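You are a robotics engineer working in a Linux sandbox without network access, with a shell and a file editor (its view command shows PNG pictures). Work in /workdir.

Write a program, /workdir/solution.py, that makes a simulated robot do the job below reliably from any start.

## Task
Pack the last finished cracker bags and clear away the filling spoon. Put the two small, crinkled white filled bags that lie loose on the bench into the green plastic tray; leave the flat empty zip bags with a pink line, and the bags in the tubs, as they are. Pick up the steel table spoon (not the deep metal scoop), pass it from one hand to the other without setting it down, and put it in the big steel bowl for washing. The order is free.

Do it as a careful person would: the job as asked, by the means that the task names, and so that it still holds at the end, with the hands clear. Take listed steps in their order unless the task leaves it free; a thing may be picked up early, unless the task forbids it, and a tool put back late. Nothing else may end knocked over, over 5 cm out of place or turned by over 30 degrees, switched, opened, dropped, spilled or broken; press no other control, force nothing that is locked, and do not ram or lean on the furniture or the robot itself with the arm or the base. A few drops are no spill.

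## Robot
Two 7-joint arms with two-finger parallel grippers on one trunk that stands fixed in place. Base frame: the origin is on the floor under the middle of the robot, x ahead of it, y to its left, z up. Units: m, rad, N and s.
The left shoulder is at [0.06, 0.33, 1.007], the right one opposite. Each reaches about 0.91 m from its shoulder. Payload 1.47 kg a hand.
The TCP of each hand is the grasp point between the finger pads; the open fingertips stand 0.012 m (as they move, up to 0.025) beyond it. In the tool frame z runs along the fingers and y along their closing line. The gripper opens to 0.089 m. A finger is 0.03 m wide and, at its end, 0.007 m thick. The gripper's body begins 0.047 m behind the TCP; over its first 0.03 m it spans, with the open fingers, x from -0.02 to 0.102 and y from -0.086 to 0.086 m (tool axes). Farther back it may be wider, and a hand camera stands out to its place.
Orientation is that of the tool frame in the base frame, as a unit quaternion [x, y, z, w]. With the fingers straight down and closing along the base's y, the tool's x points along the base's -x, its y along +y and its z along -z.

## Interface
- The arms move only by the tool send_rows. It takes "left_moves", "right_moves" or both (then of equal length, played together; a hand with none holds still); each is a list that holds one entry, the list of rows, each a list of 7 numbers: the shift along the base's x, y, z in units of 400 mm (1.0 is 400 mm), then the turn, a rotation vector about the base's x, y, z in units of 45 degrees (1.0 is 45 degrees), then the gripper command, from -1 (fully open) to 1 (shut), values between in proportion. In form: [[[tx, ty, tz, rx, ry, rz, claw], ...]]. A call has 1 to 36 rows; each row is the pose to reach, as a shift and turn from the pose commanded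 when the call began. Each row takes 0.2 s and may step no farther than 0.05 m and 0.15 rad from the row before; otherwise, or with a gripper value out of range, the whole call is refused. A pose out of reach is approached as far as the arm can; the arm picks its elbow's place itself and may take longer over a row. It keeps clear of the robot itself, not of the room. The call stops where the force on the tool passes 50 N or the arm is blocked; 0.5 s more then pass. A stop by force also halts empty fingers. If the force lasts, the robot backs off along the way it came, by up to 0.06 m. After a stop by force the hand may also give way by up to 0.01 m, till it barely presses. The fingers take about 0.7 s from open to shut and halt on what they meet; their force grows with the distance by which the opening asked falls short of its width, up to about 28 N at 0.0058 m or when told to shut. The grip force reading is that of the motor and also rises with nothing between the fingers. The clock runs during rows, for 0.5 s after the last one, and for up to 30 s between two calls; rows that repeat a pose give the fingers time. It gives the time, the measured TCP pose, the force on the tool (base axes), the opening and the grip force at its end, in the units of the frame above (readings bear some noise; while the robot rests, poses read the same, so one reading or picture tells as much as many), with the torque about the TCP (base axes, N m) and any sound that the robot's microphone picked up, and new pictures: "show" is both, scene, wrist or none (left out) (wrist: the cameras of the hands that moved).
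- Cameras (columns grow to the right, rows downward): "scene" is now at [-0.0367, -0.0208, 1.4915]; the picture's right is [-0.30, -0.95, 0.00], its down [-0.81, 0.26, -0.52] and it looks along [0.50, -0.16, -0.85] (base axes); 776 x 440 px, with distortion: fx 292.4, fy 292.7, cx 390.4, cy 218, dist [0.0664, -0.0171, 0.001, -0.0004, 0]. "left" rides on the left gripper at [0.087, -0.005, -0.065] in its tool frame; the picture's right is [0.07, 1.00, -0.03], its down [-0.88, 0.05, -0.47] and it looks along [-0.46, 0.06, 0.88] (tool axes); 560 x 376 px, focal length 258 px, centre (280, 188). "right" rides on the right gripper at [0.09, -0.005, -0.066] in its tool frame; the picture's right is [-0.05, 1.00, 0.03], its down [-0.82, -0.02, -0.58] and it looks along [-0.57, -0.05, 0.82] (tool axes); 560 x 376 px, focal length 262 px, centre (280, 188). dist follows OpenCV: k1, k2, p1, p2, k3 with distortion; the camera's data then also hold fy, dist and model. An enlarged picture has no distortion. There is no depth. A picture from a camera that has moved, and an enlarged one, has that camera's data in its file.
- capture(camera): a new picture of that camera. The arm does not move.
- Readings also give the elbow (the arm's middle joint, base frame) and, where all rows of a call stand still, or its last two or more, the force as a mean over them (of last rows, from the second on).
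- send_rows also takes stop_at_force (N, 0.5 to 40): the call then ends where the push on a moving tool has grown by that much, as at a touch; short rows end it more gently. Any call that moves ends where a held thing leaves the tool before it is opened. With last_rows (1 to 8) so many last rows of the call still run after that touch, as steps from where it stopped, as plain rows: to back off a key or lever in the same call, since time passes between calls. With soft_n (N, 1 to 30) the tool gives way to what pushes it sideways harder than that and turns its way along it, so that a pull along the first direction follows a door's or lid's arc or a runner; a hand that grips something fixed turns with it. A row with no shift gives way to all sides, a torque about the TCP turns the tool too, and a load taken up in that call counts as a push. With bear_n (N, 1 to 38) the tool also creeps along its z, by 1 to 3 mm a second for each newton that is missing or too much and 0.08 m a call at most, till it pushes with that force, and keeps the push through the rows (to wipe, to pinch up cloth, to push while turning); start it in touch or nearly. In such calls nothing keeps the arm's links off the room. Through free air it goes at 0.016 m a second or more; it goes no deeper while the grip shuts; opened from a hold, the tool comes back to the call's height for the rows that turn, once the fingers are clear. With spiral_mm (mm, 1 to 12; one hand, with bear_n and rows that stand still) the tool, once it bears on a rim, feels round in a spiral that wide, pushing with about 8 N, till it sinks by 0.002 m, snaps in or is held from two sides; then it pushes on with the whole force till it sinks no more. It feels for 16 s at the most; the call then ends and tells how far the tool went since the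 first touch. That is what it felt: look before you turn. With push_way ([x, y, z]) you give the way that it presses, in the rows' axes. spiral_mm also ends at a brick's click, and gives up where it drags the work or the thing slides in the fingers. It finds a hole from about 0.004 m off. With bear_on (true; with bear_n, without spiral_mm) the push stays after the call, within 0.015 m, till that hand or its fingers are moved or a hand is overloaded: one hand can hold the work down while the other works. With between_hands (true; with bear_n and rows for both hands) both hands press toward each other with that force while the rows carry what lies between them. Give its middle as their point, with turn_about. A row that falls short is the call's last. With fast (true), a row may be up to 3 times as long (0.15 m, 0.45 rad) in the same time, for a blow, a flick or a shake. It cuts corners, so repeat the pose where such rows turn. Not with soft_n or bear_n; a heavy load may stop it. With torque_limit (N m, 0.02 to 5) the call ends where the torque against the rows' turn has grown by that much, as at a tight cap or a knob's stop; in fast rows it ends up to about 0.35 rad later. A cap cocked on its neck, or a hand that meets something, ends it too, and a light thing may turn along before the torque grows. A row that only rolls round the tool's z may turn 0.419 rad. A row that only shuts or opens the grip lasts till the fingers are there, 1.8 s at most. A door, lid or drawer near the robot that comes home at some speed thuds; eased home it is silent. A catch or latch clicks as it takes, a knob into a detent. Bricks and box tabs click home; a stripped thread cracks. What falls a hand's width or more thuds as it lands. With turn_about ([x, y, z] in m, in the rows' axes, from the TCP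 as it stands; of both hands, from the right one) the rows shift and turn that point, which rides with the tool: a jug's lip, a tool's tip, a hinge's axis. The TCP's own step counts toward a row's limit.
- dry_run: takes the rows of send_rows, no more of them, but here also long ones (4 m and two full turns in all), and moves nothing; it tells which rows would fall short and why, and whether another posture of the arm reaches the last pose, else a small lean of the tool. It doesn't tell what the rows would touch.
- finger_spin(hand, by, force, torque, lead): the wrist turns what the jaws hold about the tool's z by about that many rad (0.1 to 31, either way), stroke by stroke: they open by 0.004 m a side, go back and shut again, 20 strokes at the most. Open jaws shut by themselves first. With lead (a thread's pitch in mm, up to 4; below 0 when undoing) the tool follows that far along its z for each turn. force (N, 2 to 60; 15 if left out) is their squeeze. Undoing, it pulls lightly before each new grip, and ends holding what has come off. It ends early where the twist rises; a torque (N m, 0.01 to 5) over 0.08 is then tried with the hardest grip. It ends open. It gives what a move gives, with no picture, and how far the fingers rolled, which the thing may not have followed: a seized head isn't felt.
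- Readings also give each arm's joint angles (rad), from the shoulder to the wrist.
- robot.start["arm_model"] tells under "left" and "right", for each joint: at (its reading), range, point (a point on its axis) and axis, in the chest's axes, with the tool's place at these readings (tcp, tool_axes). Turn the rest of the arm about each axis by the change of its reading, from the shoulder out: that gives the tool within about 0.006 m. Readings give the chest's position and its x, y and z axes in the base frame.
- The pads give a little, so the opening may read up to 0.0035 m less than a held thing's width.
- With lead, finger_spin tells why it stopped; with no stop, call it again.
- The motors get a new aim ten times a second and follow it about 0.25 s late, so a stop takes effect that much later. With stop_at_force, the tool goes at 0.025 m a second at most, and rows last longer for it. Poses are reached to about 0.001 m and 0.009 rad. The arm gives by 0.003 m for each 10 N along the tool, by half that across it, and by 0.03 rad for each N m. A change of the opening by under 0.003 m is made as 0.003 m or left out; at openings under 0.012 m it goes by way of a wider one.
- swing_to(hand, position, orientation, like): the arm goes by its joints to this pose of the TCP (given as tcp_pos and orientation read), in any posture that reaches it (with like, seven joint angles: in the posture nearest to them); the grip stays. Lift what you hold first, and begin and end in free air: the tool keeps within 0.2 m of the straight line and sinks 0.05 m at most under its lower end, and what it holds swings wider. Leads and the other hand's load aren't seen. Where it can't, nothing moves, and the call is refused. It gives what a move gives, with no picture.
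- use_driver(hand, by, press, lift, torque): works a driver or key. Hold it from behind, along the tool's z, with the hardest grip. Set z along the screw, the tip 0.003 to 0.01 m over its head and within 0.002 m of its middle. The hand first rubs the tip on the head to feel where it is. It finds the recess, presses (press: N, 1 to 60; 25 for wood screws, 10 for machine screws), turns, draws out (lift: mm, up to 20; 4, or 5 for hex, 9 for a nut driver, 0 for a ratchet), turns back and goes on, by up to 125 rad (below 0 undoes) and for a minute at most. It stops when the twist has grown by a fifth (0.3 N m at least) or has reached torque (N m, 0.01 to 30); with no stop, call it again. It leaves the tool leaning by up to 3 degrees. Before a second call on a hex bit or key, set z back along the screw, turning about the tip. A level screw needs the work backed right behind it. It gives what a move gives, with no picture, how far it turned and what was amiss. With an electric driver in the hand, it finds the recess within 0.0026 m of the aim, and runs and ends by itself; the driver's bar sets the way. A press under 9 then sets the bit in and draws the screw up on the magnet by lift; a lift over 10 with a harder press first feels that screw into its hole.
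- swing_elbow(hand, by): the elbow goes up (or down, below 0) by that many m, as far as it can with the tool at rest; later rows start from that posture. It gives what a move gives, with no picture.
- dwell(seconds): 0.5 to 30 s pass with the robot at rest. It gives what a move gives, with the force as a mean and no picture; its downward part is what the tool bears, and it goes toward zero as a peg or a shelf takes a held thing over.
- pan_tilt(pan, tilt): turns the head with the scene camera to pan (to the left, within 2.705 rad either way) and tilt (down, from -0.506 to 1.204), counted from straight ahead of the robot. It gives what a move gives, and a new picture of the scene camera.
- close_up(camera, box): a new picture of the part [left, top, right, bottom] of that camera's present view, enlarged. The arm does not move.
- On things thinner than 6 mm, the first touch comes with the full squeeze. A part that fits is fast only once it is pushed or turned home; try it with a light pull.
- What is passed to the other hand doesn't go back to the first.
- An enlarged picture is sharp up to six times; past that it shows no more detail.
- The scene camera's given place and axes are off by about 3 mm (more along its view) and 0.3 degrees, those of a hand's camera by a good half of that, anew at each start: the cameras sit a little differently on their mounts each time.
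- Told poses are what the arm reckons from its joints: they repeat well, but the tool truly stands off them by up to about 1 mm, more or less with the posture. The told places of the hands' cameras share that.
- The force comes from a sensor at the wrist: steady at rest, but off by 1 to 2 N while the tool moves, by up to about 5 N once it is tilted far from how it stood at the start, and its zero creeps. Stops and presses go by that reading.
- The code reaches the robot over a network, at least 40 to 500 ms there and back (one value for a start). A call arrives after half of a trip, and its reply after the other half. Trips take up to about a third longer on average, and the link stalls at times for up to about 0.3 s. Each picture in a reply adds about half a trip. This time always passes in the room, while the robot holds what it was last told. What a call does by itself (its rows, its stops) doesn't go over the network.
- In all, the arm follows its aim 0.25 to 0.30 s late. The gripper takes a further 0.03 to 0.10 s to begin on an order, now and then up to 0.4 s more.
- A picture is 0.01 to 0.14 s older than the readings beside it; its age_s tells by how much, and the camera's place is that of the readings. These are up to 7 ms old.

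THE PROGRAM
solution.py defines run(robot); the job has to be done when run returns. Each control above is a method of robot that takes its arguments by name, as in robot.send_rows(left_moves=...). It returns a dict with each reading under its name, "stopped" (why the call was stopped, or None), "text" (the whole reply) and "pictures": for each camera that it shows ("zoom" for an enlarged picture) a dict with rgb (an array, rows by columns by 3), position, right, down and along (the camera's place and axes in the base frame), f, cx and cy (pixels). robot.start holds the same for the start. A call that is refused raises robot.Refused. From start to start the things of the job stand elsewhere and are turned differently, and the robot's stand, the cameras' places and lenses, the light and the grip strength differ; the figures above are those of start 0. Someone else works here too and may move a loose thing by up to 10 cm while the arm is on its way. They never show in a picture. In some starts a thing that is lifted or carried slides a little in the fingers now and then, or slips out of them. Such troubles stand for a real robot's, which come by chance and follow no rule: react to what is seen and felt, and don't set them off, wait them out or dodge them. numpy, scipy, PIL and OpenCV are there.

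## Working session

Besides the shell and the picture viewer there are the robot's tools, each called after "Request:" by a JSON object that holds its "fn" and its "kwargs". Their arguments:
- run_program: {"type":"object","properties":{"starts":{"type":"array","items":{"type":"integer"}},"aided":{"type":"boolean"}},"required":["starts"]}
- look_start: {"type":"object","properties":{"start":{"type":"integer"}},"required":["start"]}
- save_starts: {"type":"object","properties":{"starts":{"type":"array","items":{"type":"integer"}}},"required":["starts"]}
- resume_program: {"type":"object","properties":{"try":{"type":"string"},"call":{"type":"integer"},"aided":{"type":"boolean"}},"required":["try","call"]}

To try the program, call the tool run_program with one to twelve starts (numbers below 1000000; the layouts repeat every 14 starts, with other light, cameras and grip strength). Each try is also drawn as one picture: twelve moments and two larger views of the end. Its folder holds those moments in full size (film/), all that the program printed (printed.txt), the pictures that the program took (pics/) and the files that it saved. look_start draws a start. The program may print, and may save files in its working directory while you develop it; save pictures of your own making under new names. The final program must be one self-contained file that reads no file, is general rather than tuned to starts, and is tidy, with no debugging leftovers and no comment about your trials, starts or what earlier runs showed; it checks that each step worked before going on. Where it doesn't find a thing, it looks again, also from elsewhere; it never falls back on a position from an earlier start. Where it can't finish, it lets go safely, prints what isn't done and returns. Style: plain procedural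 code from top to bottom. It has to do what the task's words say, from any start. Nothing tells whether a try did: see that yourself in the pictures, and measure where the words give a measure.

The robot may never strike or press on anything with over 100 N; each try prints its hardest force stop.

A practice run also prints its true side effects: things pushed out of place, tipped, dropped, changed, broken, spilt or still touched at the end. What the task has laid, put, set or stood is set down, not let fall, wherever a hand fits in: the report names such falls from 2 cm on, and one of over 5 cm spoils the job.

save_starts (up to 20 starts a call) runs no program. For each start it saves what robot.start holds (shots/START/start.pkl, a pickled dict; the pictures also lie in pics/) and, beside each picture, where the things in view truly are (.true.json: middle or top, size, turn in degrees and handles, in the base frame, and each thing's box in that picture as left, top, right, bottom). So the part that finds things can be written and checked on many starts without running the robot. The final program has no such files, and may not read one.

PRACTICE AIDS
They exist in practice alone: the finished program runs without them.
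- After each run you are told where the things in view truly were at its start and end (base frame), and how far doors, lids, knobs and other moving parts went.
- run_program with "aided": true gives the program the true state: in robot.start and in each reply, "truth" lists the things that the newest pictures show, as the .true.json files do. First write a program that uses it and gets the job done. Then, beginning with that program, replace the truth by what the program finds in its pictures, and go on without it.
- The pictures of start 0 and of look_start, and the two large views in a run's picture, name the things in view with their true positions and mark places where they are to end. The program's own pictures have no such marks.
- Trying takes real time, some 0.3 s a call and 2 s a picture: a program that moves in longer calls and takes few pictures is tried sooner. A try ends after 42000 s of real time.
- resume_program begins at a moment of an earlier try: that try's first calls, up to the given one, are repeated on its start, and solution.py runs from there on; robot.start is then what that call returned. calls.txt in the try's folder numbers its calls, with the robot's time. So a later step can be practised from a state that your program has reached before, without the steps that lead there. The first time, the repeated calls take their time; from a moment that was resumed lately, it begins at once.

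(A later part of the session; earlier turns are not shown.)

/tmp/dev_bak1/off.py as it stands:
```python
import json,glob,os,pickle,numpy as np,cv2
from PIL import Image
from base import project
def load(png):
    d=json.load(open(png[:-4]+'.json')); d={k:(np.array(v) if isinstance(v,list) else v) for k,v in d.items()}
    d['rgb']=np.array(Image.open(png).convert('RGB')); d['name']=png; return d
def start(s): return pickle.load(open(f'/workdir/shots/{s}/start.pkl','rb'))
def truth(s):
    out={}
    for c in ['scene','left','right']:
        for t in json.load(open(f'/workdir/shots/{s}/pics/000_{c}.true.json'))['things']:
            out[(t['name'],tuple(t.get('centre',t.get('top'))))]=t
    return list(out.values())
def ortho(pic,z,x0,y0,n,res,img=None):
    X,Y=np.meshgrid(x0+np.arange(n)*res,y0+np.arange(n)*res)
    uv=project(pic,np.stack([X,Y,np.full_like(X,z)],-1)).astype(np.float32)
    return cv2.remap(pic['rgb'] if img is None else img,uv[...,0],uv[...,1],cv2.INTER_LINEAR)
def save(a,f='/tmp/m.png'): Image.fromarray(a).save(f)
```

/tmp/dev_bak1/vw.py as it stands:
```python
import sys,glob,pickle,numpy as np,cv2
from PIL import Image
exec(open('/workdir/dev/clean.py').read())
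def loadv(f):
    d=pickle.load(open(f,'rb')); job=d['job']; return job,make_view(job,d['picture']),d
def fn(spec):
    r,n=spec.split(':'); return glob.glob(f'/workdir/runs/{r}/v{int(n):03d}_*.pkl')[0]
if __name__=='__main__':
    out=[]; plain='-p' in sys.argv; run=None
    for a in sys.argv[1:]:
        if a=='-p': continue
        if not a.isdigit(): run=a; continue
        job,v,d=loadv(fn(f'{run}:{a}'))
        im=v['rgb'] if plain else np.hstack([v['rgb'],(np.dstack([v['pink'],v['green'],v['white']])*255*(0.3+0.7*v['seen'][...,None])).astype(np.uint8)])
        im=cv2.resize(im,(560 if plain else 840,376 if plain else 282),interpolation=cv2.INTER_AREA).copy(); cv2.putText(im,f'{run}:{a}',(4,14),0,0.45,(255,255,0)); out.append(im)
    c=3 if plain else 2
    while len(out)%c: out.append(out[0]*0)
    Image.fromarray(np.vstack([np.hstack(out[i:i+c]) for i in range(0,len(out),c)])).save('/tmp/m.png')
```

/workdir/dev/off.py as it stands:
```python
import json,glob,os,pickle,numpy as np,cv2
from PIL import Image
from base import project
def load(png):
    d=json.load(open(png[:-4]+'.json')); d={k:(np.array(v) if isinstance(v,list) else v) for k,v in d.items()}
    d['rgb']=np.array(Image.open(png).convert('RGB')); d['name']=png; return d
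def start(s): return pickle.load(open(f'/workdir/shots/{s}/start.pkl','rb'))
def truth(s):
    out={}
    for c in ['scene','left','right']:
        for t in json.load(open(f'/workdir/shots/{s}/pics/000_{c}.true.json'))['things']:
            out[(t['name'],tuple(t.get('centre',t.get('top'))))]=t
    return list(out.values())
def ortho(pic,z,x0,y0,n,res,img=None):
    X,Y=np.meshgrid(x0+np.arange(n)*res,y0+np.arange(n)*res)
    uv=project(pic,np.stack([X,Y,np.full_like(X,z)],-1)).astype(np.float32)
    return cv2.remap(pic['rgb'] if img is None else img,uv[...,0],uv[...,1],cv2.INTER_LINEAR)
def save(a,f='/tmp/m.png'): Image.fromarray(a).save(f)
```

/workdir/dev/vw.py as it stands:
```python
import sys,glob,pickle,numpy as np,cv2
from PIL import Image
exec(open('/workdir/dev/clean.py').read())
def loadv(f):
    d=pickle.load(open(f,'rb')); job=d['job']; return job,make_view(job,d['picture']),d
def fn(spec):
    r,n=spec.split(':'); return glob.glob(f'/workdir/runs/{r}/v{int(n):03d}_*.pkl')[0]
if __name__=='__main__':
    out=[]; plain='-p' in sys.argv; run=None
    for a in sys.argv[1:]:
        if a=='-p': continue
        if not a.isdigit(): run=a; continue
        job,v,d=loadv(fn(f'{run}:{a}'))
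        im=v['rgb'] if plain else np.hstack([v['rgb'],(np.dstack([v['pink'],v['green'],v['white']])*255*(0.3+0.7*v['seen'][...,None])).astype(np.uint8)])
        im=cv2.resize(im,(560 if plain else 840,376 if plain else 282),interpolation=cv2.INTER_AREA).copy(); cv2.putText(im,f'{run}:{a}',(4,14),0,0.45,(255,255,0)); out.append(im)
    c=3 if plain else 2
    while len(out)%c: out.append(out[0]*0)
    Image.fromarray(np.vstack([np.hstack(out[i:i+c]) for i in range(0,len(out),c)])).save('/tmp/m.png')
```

View /tmp/m.png

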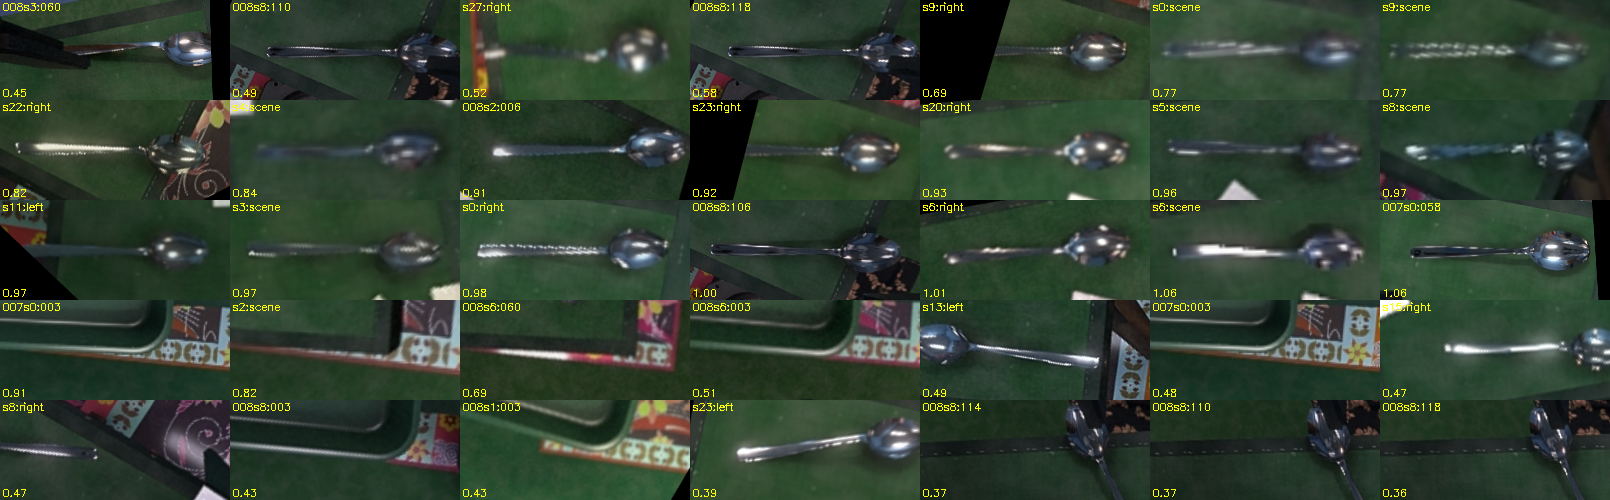

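View /workdir/runs/005_start10/film.png

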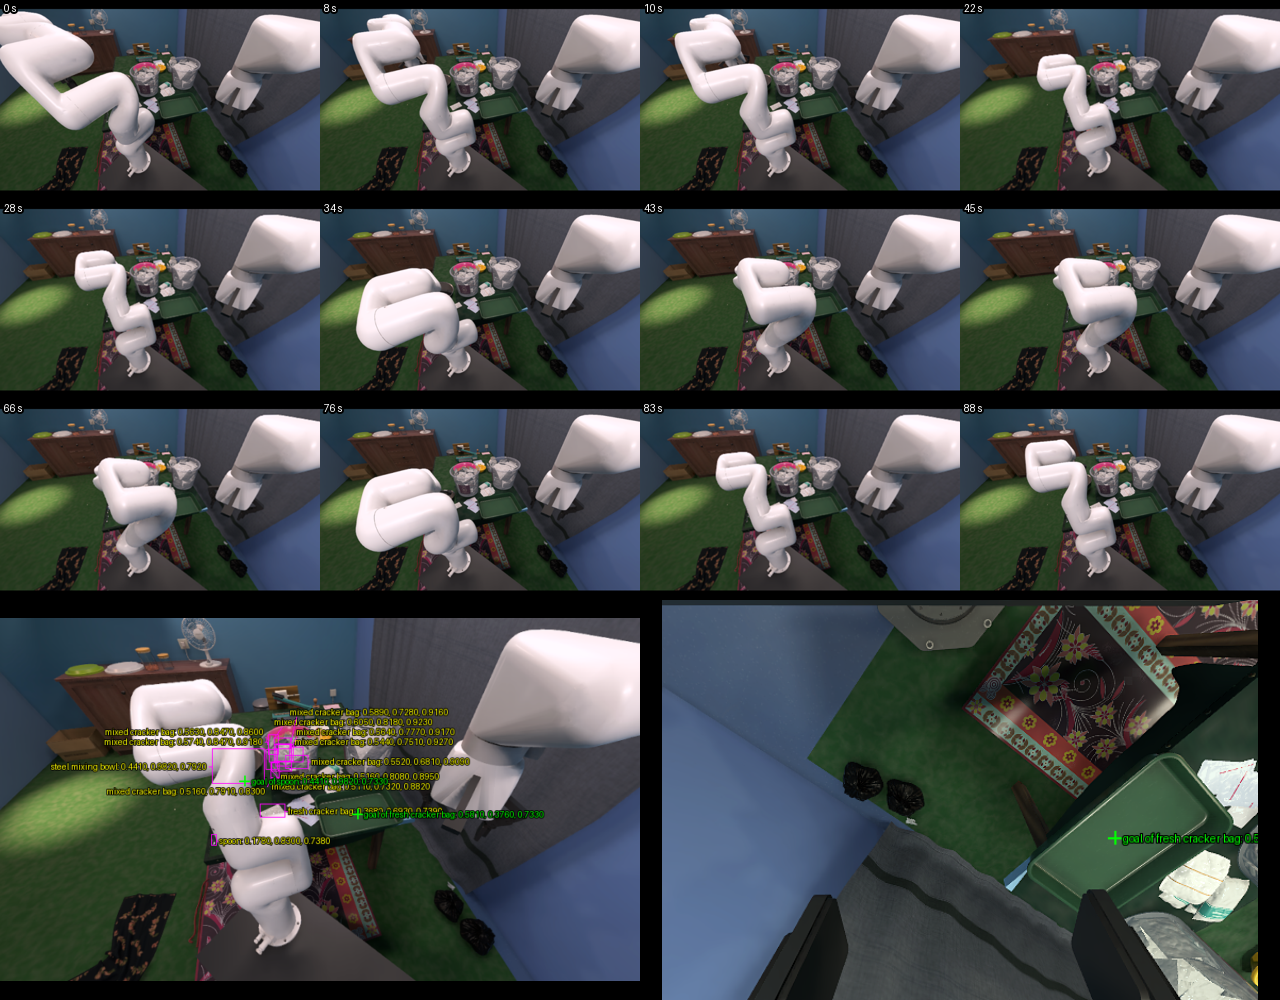

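```bash
cd /workdir && cat runs/005_start10/printed.txt | cut -c1-260 | tail -40; cat dev/mock.py
```

```text
left go [0.25 0.78 1.12] way 1 ik 0.0 2.92 err [ 0.     -0.0007  0.0006] 0.001 stop  F [-0.4, -0.1, -0.1] w 0.0887 
      q [-1.007, 0.054, -0.169, 1.538, 0.009, 1.55, -2.92] pred [-1.12  0.05 -0.05  1.54  0.    1.55 -2.92]
[{'name': 'green tray', 'top': [0.581, 0.376, 0.733], 'size': [0.317, 0.217], 'yaw': -41.0}, {'name': 'fresh cracker bag', 'centre': [0.368, 0.693, 0.739], 'size': [0.062, 0.092, 0.02], 'yaw': 72.0, 'tilt': 0, 'foot_top_z': [0.729, 0.749]}, {'name': 'spoon', '
left grip 0.05 -> 0.0499 0.0 F [-0.2, 0.1, 0.0] None
left go [0.355 0.841 1.038] way 0 ik 0.0 2.78 err [-0.0001  0.0009 -0.0005] 0.004 stop  F [-0.5, 0.0, -0.1] w 0.0499 
      q [-0.991, 0.227, -0.065, 1.613, 0.017, 1.103, -1.578] pred [-0.89  0.23 -0.18  1.61  0.05  1.11 -1.6 ]
left go [0.369 0.865 0.901] way 0 ik 0.0 1.59 err [ 0.0006 -0.0002  0.0015] 0.007 stop  F [-0.3, -0.1, 0.3] w 0.0499 
      q [-0.99, 0.417, -0.065, 1.738, 0.038, 0.789, -1.6] pred [-1.    0.42 -0.06  1.74  0.03  0.79 -1.59]
left go [0.375 0.875 0.842] way 0 ik 0.0 1.6 err [-0.0005 -0.0002 -0.0009] 0.003 stop  F [-0.2, 0.1, 0.2] w 0.0499 
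      q [-0.993, 0.543, -0.061, 1.733, 0.049, 0.672, -1.599] pred [-0.99  0.54 -0.06  1.74  0.05  0.67 -1.6 ]
[-0.16, 0.12, 0.0] [0.0, -0.03, -0.01]
left grip 0.02 -> 0.0201 0.1 F [-0.2, 0.3, 0.1] None
left grip 0.0 -> 0.0149 28.0 F [-1.6, 0.9, 0.8] None
[{'name': 'steel mixing bowl', 'centre': [0.438, 0.981, 0.792], 'size': [0.26, 0.256, 0.125], 'yaw': -28.0, 'tilt': 1, 'foot_top_z': [0.728, 0.857]}] [{'name': 'mixing bowl', 'top': [0.438, 0.981, 0.734], 'size': [0.089, 0.089], 'yaw': -28.0}]
left go [0.375 0.875 0.882] way 0 ik 0.0 1.6 err [ 0.0001 -0.0008 -0.0006] 0.01 stop  F [-0.1, 0.0, -3.4] w 0.0149 
      q [-0.991, 0.485, -0.063, 1.696, 0.04, 0.771, -1.604] pred [-0.99  0.48 -0.07  1.7   0.04  0.76 -1.6 ]
[{'name': 'steel mixing bowl', 'centre': [0.441, 0.978, 0.83], 'size': [0.26, 0.256, 0.125], 'yaw': -29.0, 'tilt': 2, 'foot_top_z': [0.762, 0.898]}] [{'name': 'mixing bowl', 'top': [0.439, 0.978, 0.772], 'size': [0.089, 0.089], 'yaw': -29.0}]
[-0.18, -0.08, -3.49] [-0.31, 0.19, -0.01] 0.0149
left go [0.22  0.66  0.922] way 0 ik 0.0 1.62 err [-0.0001  0.0004 -0.0006] 0.002 stop  F [0.0, 0.4, -3.4] w 0.0149 
      q [-1.045, -0.433, -0.082, 2.656, -0.03, 0.719, -1.625] pred [-1.03 -0.44 -0.1   2.66 -0.04  0.72 -1.62]
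[{'name': 'steel mixing bowl', 'centre': [0.285, 0.765, 0.871], 'size': [0.26, 0.256, 0.125], 'yaw': -29.0, 'tilt': 1, 'foot_top_z': [0.804, 0.938]}] [{'name': 'mixing bowl', 'top': [0.284, 0.765, 0.813], 'size': [0.089, 0.089], 'yaw': -29.0}]
left go [0.25  0.6   0.942] way -1 ik 0.0 2.66 err [-0.0003 -0.0007 -0.0004] 0.007 stop  F [0.1, -0.3, -3.5] w 0.0139 
      q [-1.847, -0.579, 0.675, 2.522, 0.59, 1.211, 2.648] pred [-1.84 -0.58  0.68  2.52  0.58  1.21  2.66]
[{'name': 'steel mixing bowl', 'centre': [0.355, 0.531, 0.886], 'size': [0.26, 0.256, 0.125], 'yaw': -121.0, 'tilt': 2, 'foot_top_z': [0.819, 0.953]}] [{'name': 'mixing bowl', 'top': [0.356, 0.532, 0.828], 'size': [0.089, 0.089], 'yaw': -121.0}]
[0.01, -0.24, -3.38] [0.27, 0.38, 0.02] 0.0139
left go [0.22  0.66  0.922] way 1 ik 0.0 2.53 err [0.0003 0.0004 0.0001] 0.011 stop  F [-0.5, 0.2, -3.2] w 0.0065 
      q [-1.042, -0.438, -0.087, 2.66, -0.03, 0.716, -1.635] pred [-1.05 -0.44 -0.08  2.66 -0.03  0.72 -1.63]
[{'name': 'steel mixing bowl', 'centre': [0.274, 0.749, 0.821], 'size': [0.26, 0.256, 0.125], 'yaw': -30.0, 'tilt': 16, 'foot_top_z': [0.721, 0.922]}] [{'name': 'mixing bowl', 'top': [0.264, 0.737, 0.765], 'size': [0.089, 0.089], 'yaw': -30.0}]
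left go [0.375 0.875 0.882] way 0 ik 0.0 1.63 err [ 0.0001 -0.0001  0.0027] 0.019 stop  F [-1.5, -2.4, 3.3] w 0.0068 
      q [-0.979, 0.471, -0.082, 1.717, 0.066, 0.744, -1.613] pred [-1.    0.48 -0.06  1.7   0.04  0.76 -1.59]
[{'name': 'steel mixing bowl', 'centre': [0.437, 0.975, 0.797], 'size': [0.26, 0.256, 0.125], 'yaw': -30.0, 'tilt': 7, 'foot_top_z': [0.718, 0.876]}] [{'name': 'mixing bowl', 'top': [0.433, 0.969, 0.739], 'size': [0.089, 0.089], 'yaw': -30.0}]
left go [0.375 0.875 0.832] way 0 ik 0.0 1.61 err [-0.0001  0.0008  0.0331] 0.019 stop stopped in row 4 (left hand): the force on the tool changed by as much F [-0.5, 0.4, 1.0] w 0.0077 
      q [-0.976, 0.497, -0.082, 1.738, 0.063, 0.691, -1.609] pred [-0.98  0.56 -0.08  1.74  0.07  0.65 -1.61]
[{'name': 'steel mixing bowl', 'centre': [0.441, 0.983, 0.792], 'size': [0.26, 0.256, 0.125], 'yaw': -30.0, 'tilt': 0, 'foot_top_z': [0.729, 0.855]}] [{'name': 'mixing bowl', 'top': [0.441, 0.982, 0.734], 'size': [0.089, 0.089], 'yaw': -30.0}]
left grip 0.05 -> 0.0499 0.2 F [-0.3, 0.3, 0.1] None
left go [0.36  0.85  0.989] way 0 ik 0.0 1.6 err [-0.0001 -0.0003  0.0002] 0.005 stop  F [-0.3, 0.1, 0.7] w 0.0505 
      q [-0.956, 0.278, -0.101, 1.686, 0.03, 0.979, -1.587] pred [-0.96  0.28 -0.1   1.68  0.03  0.98 -1.59]
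import sys,time,traceback
from off import start,truth
exec(open('clean.py').read())
def f(x,n=3): return np.round(np.asarray(x,float),n).tolist()
class Mock:
    def __init__(s,st):
        s.start=st; s.now={k:v for k,v in st.items() if k!='pictures'}; s.arms={h:read_arm(st,h) for h in HANDS}; s.rows=0; s.mingap=9; s.job=None
    def reply(s,**k): return {**s.now,'stopped':None,'pictures':{c:{} for c in ('left','right','scene')},**k}
    def capture(s,camera): return s.reply()
    def pan_tilt(s,pan,tilt): return s.reply()
    def dwell(s,seconds): return s.reply()
    def send_rows(s,stop_at_force=None,**k):
        stopped=None
        for h in HANDS:
            if h+'_moves' not in k: continue
            rows=np.array(k[h+'_moves'][0]); assert 1<=len(rows)<=36; s.rows+=len(rows)
            p0=np.array(s.now[h+'_tcp_pos']); R0=Rotation.from_quat(s.now[h+'_orientation']).as_matrix(); q=np.array([s.now[h+'_joint angles']])
            pp,RR=p0,R0; w=(1-rows[-1,6])/2*0.089
            for r in rows:
                p=p0+0.4*r[:3]; R=Rotation.from_rotvec(r[3:6]*np.pi/4).as_matrix()@R0
                assert np.linalg.norm(p-pp)<=0.05 and angle_between(R,RR)<=0.15,(np.linalg.norm(p-pp),angle_between(R,RR))
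                if stop_at_force and p[2]+fingertip(w)*R[2,2]-0.013*abs(R[2,0])<W['bench']: stopped='force'; break
                q,ok=solve(s.arms[h],q,p[None],R[None],6)
                if (not ok[0] and s.rows>40) or joint_room(s.arms[h],q)[0]<0: print('   !! unreachable',h,f(p),f(q[0],2))
                pp,RR=p,R
                g=clearance(s.job,h,q,into_bowl=True)[0]
                if g<s.mingap: s.mingap=g; s.where=[fr.name for fr in traceback.extract_stack()[-8:-2]]
            s.now[h+'_tcp_pos']=pp; s.now[h+'_orientation']=Rotation.from_matrix(RR).as_quat(); s.now[h+'_joint angles']=q[0]
            s.now[h+'_width']=max(w,0.01); s.now[h+'_grasp_force']=1.0
        return s.reply(stopped=stopped)
W={}
def make_view(job,p): return {}
def find_bowl(job,*a): return {'place':W['bowl'].copy(),'held by':None}
def find_tray(job,*a): return {'place':W['tray'].copy(),'size':np.array([0.345,0.244]),'yaw':W['trayyaw']}
def find_tubs(job,*a): return [dict(t,place=t['place'].copy()) for t in W['tubs']]
def find_bags(job,*a,**k): return W['bags'][:1]
def find_spoons(job,*a,**k): return [W['spoon']]
def bag_in_view(job,hand): return 1.0
def white_in_tray(job,view): return W['white']
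_place_bag=place_bag
def place_bag(job,hand):
    _place_bag(job,hand); W['bags'].pop(0); p,R=pose_of(job,hand); c=p+0.02*R[:,2]; c[2]=W['bench']
    a,b=every(np.arange(-0.044,0.045,0.004),np.arange(-0.028,0.029,0.004)); yaw=np.arctan2(R[1,0],R[0,0])
    W['white']=np.vstack([W['white'],c+a[:,None]*level(yaw)+b[:,None]*level(yaw+np.pi/2)])
    print('  bag',hand,'tray local',f(in_tray_frame(job['tray'],c)[:2]),'yaw',round(np.degrees(yaw-job['tray']['yaw'])),'lean',round(np.degrees(np.arccos(-R[2,2]))))
_hand_over=hand_over
_ph=plan_handover
def plan_handover(job,giver,grip):
    t=time.time(); r=_ph(job,giver,grip); i=r[-1].argmin(); print('  handover',giver,'n',np.isfinite(r[-1]).sum(),'cost',round(r[-1][i],2),'at',f(r[0][0][i]),'h',round(r[0][0][i][2]-job['bench'],3),'lean',round(np.degrees(r[2][i])),'giver z',f(r[0][1][i][:,2],2),'taker z',f(r[1][1][i][:,2],2),f'{time.time()-t:.1f}s'); return r
_release=release
def release(job,hand,opening,*a):
    if opening==SPOON_RELEASE:
        p,R=pose_of(job,hand); B=p+job['load'][hand][:,:3]@R.T-job['bowl']['place']
        print('  bowl',hand,'tool z',f(R[:,2],2),'spoon centre h',f(B[:,2].mean()),'ends',f(B[0]),f(B[-1]),'gap',f(clearance(job,hand,joints_of(job,hand)[None],opening=opening,into_bowl=True)))
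    _release(job,hand,opening,*a)
_nj=new_job
def new_job(robot): robot.job=_nj(robot); return robot.job
for s in map(int,sys.argv[1:]):
    st=start(s); T=truth(s)
    tray=[t for t in T if t['name']=='green tray'][0]; b=tray['top'][2]-0.004
    bowl=([t['top'] for t in T if t['name']=='mixing bowl']+[{10:[0.441,0.982,0],13:[0.795,0.297,0]}.get(s%14)])[0]
    yaw=np.radians((tray['yaw']+90)%180-90); tr=np.array(tray['top'][:2]+[b]); F=spin(yaw)
    W.update(bench=b,bowl=np.array(bowl[:2]+[b]),tray=tr,trayyaw=yaw,white=np.zeros((0,3)),
      tubs=[{'place':tr+F@[-0.235,0.305,0],'radius':0.135,'rim':0.245},{'place':tr+F@[0.11,0.315,0],'radius':0.147,'rim':0.265}],
      bags=[{'place':np.array(t['centre'][:2]+[b]),'yaw':np.radians(t['yaw']+90),'score':1} for t in T if t['name']=='fresh cracker bag'],
      spoon=[{'place':np.array(t['centre'][:2]+[b]),'yaw':np.radians(t['yaw']),'score':1} for t in T if t['name']=='spoon'][0])
    m=Mock(st); t0=time.time(); print('start',s)
    try: run(m)
    except Exception: traceback.print_exc()
    print('  rows',m.rows,'min gap',round(m.mingap,3),m.where,f'{time.time()-t0:.1f}s')
```

```bash
cd /workdir/dev && for s in 1 2 13; do ls ../runs/008_start$s | grep pkl | tail -5 | tr '\n' ' '; echo; done; python vw.py -p 008_start6 74 75 82 84 89 008_start2 $(ls ../runs/008_start2 | grep pkl | tail -1 | cut -c2-4) 008_start1 $(ls ../runs/008_start1 | grep pkl | tail -5 | cut -c2-4 | sed -n '1p;2p;5p')
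```

```text
v070_right.pkl v071_left.pkl v078_left.pkl v080_left.pkl v085_left.pkl 
v071_right.pkl v072_left.pkl v079_left.pkl v081_left.pkl v086_left.pkl 
v073_right.pkl v074_left.pkl v081_left.pkl v083_left.pkl v088_left.pkl 
```

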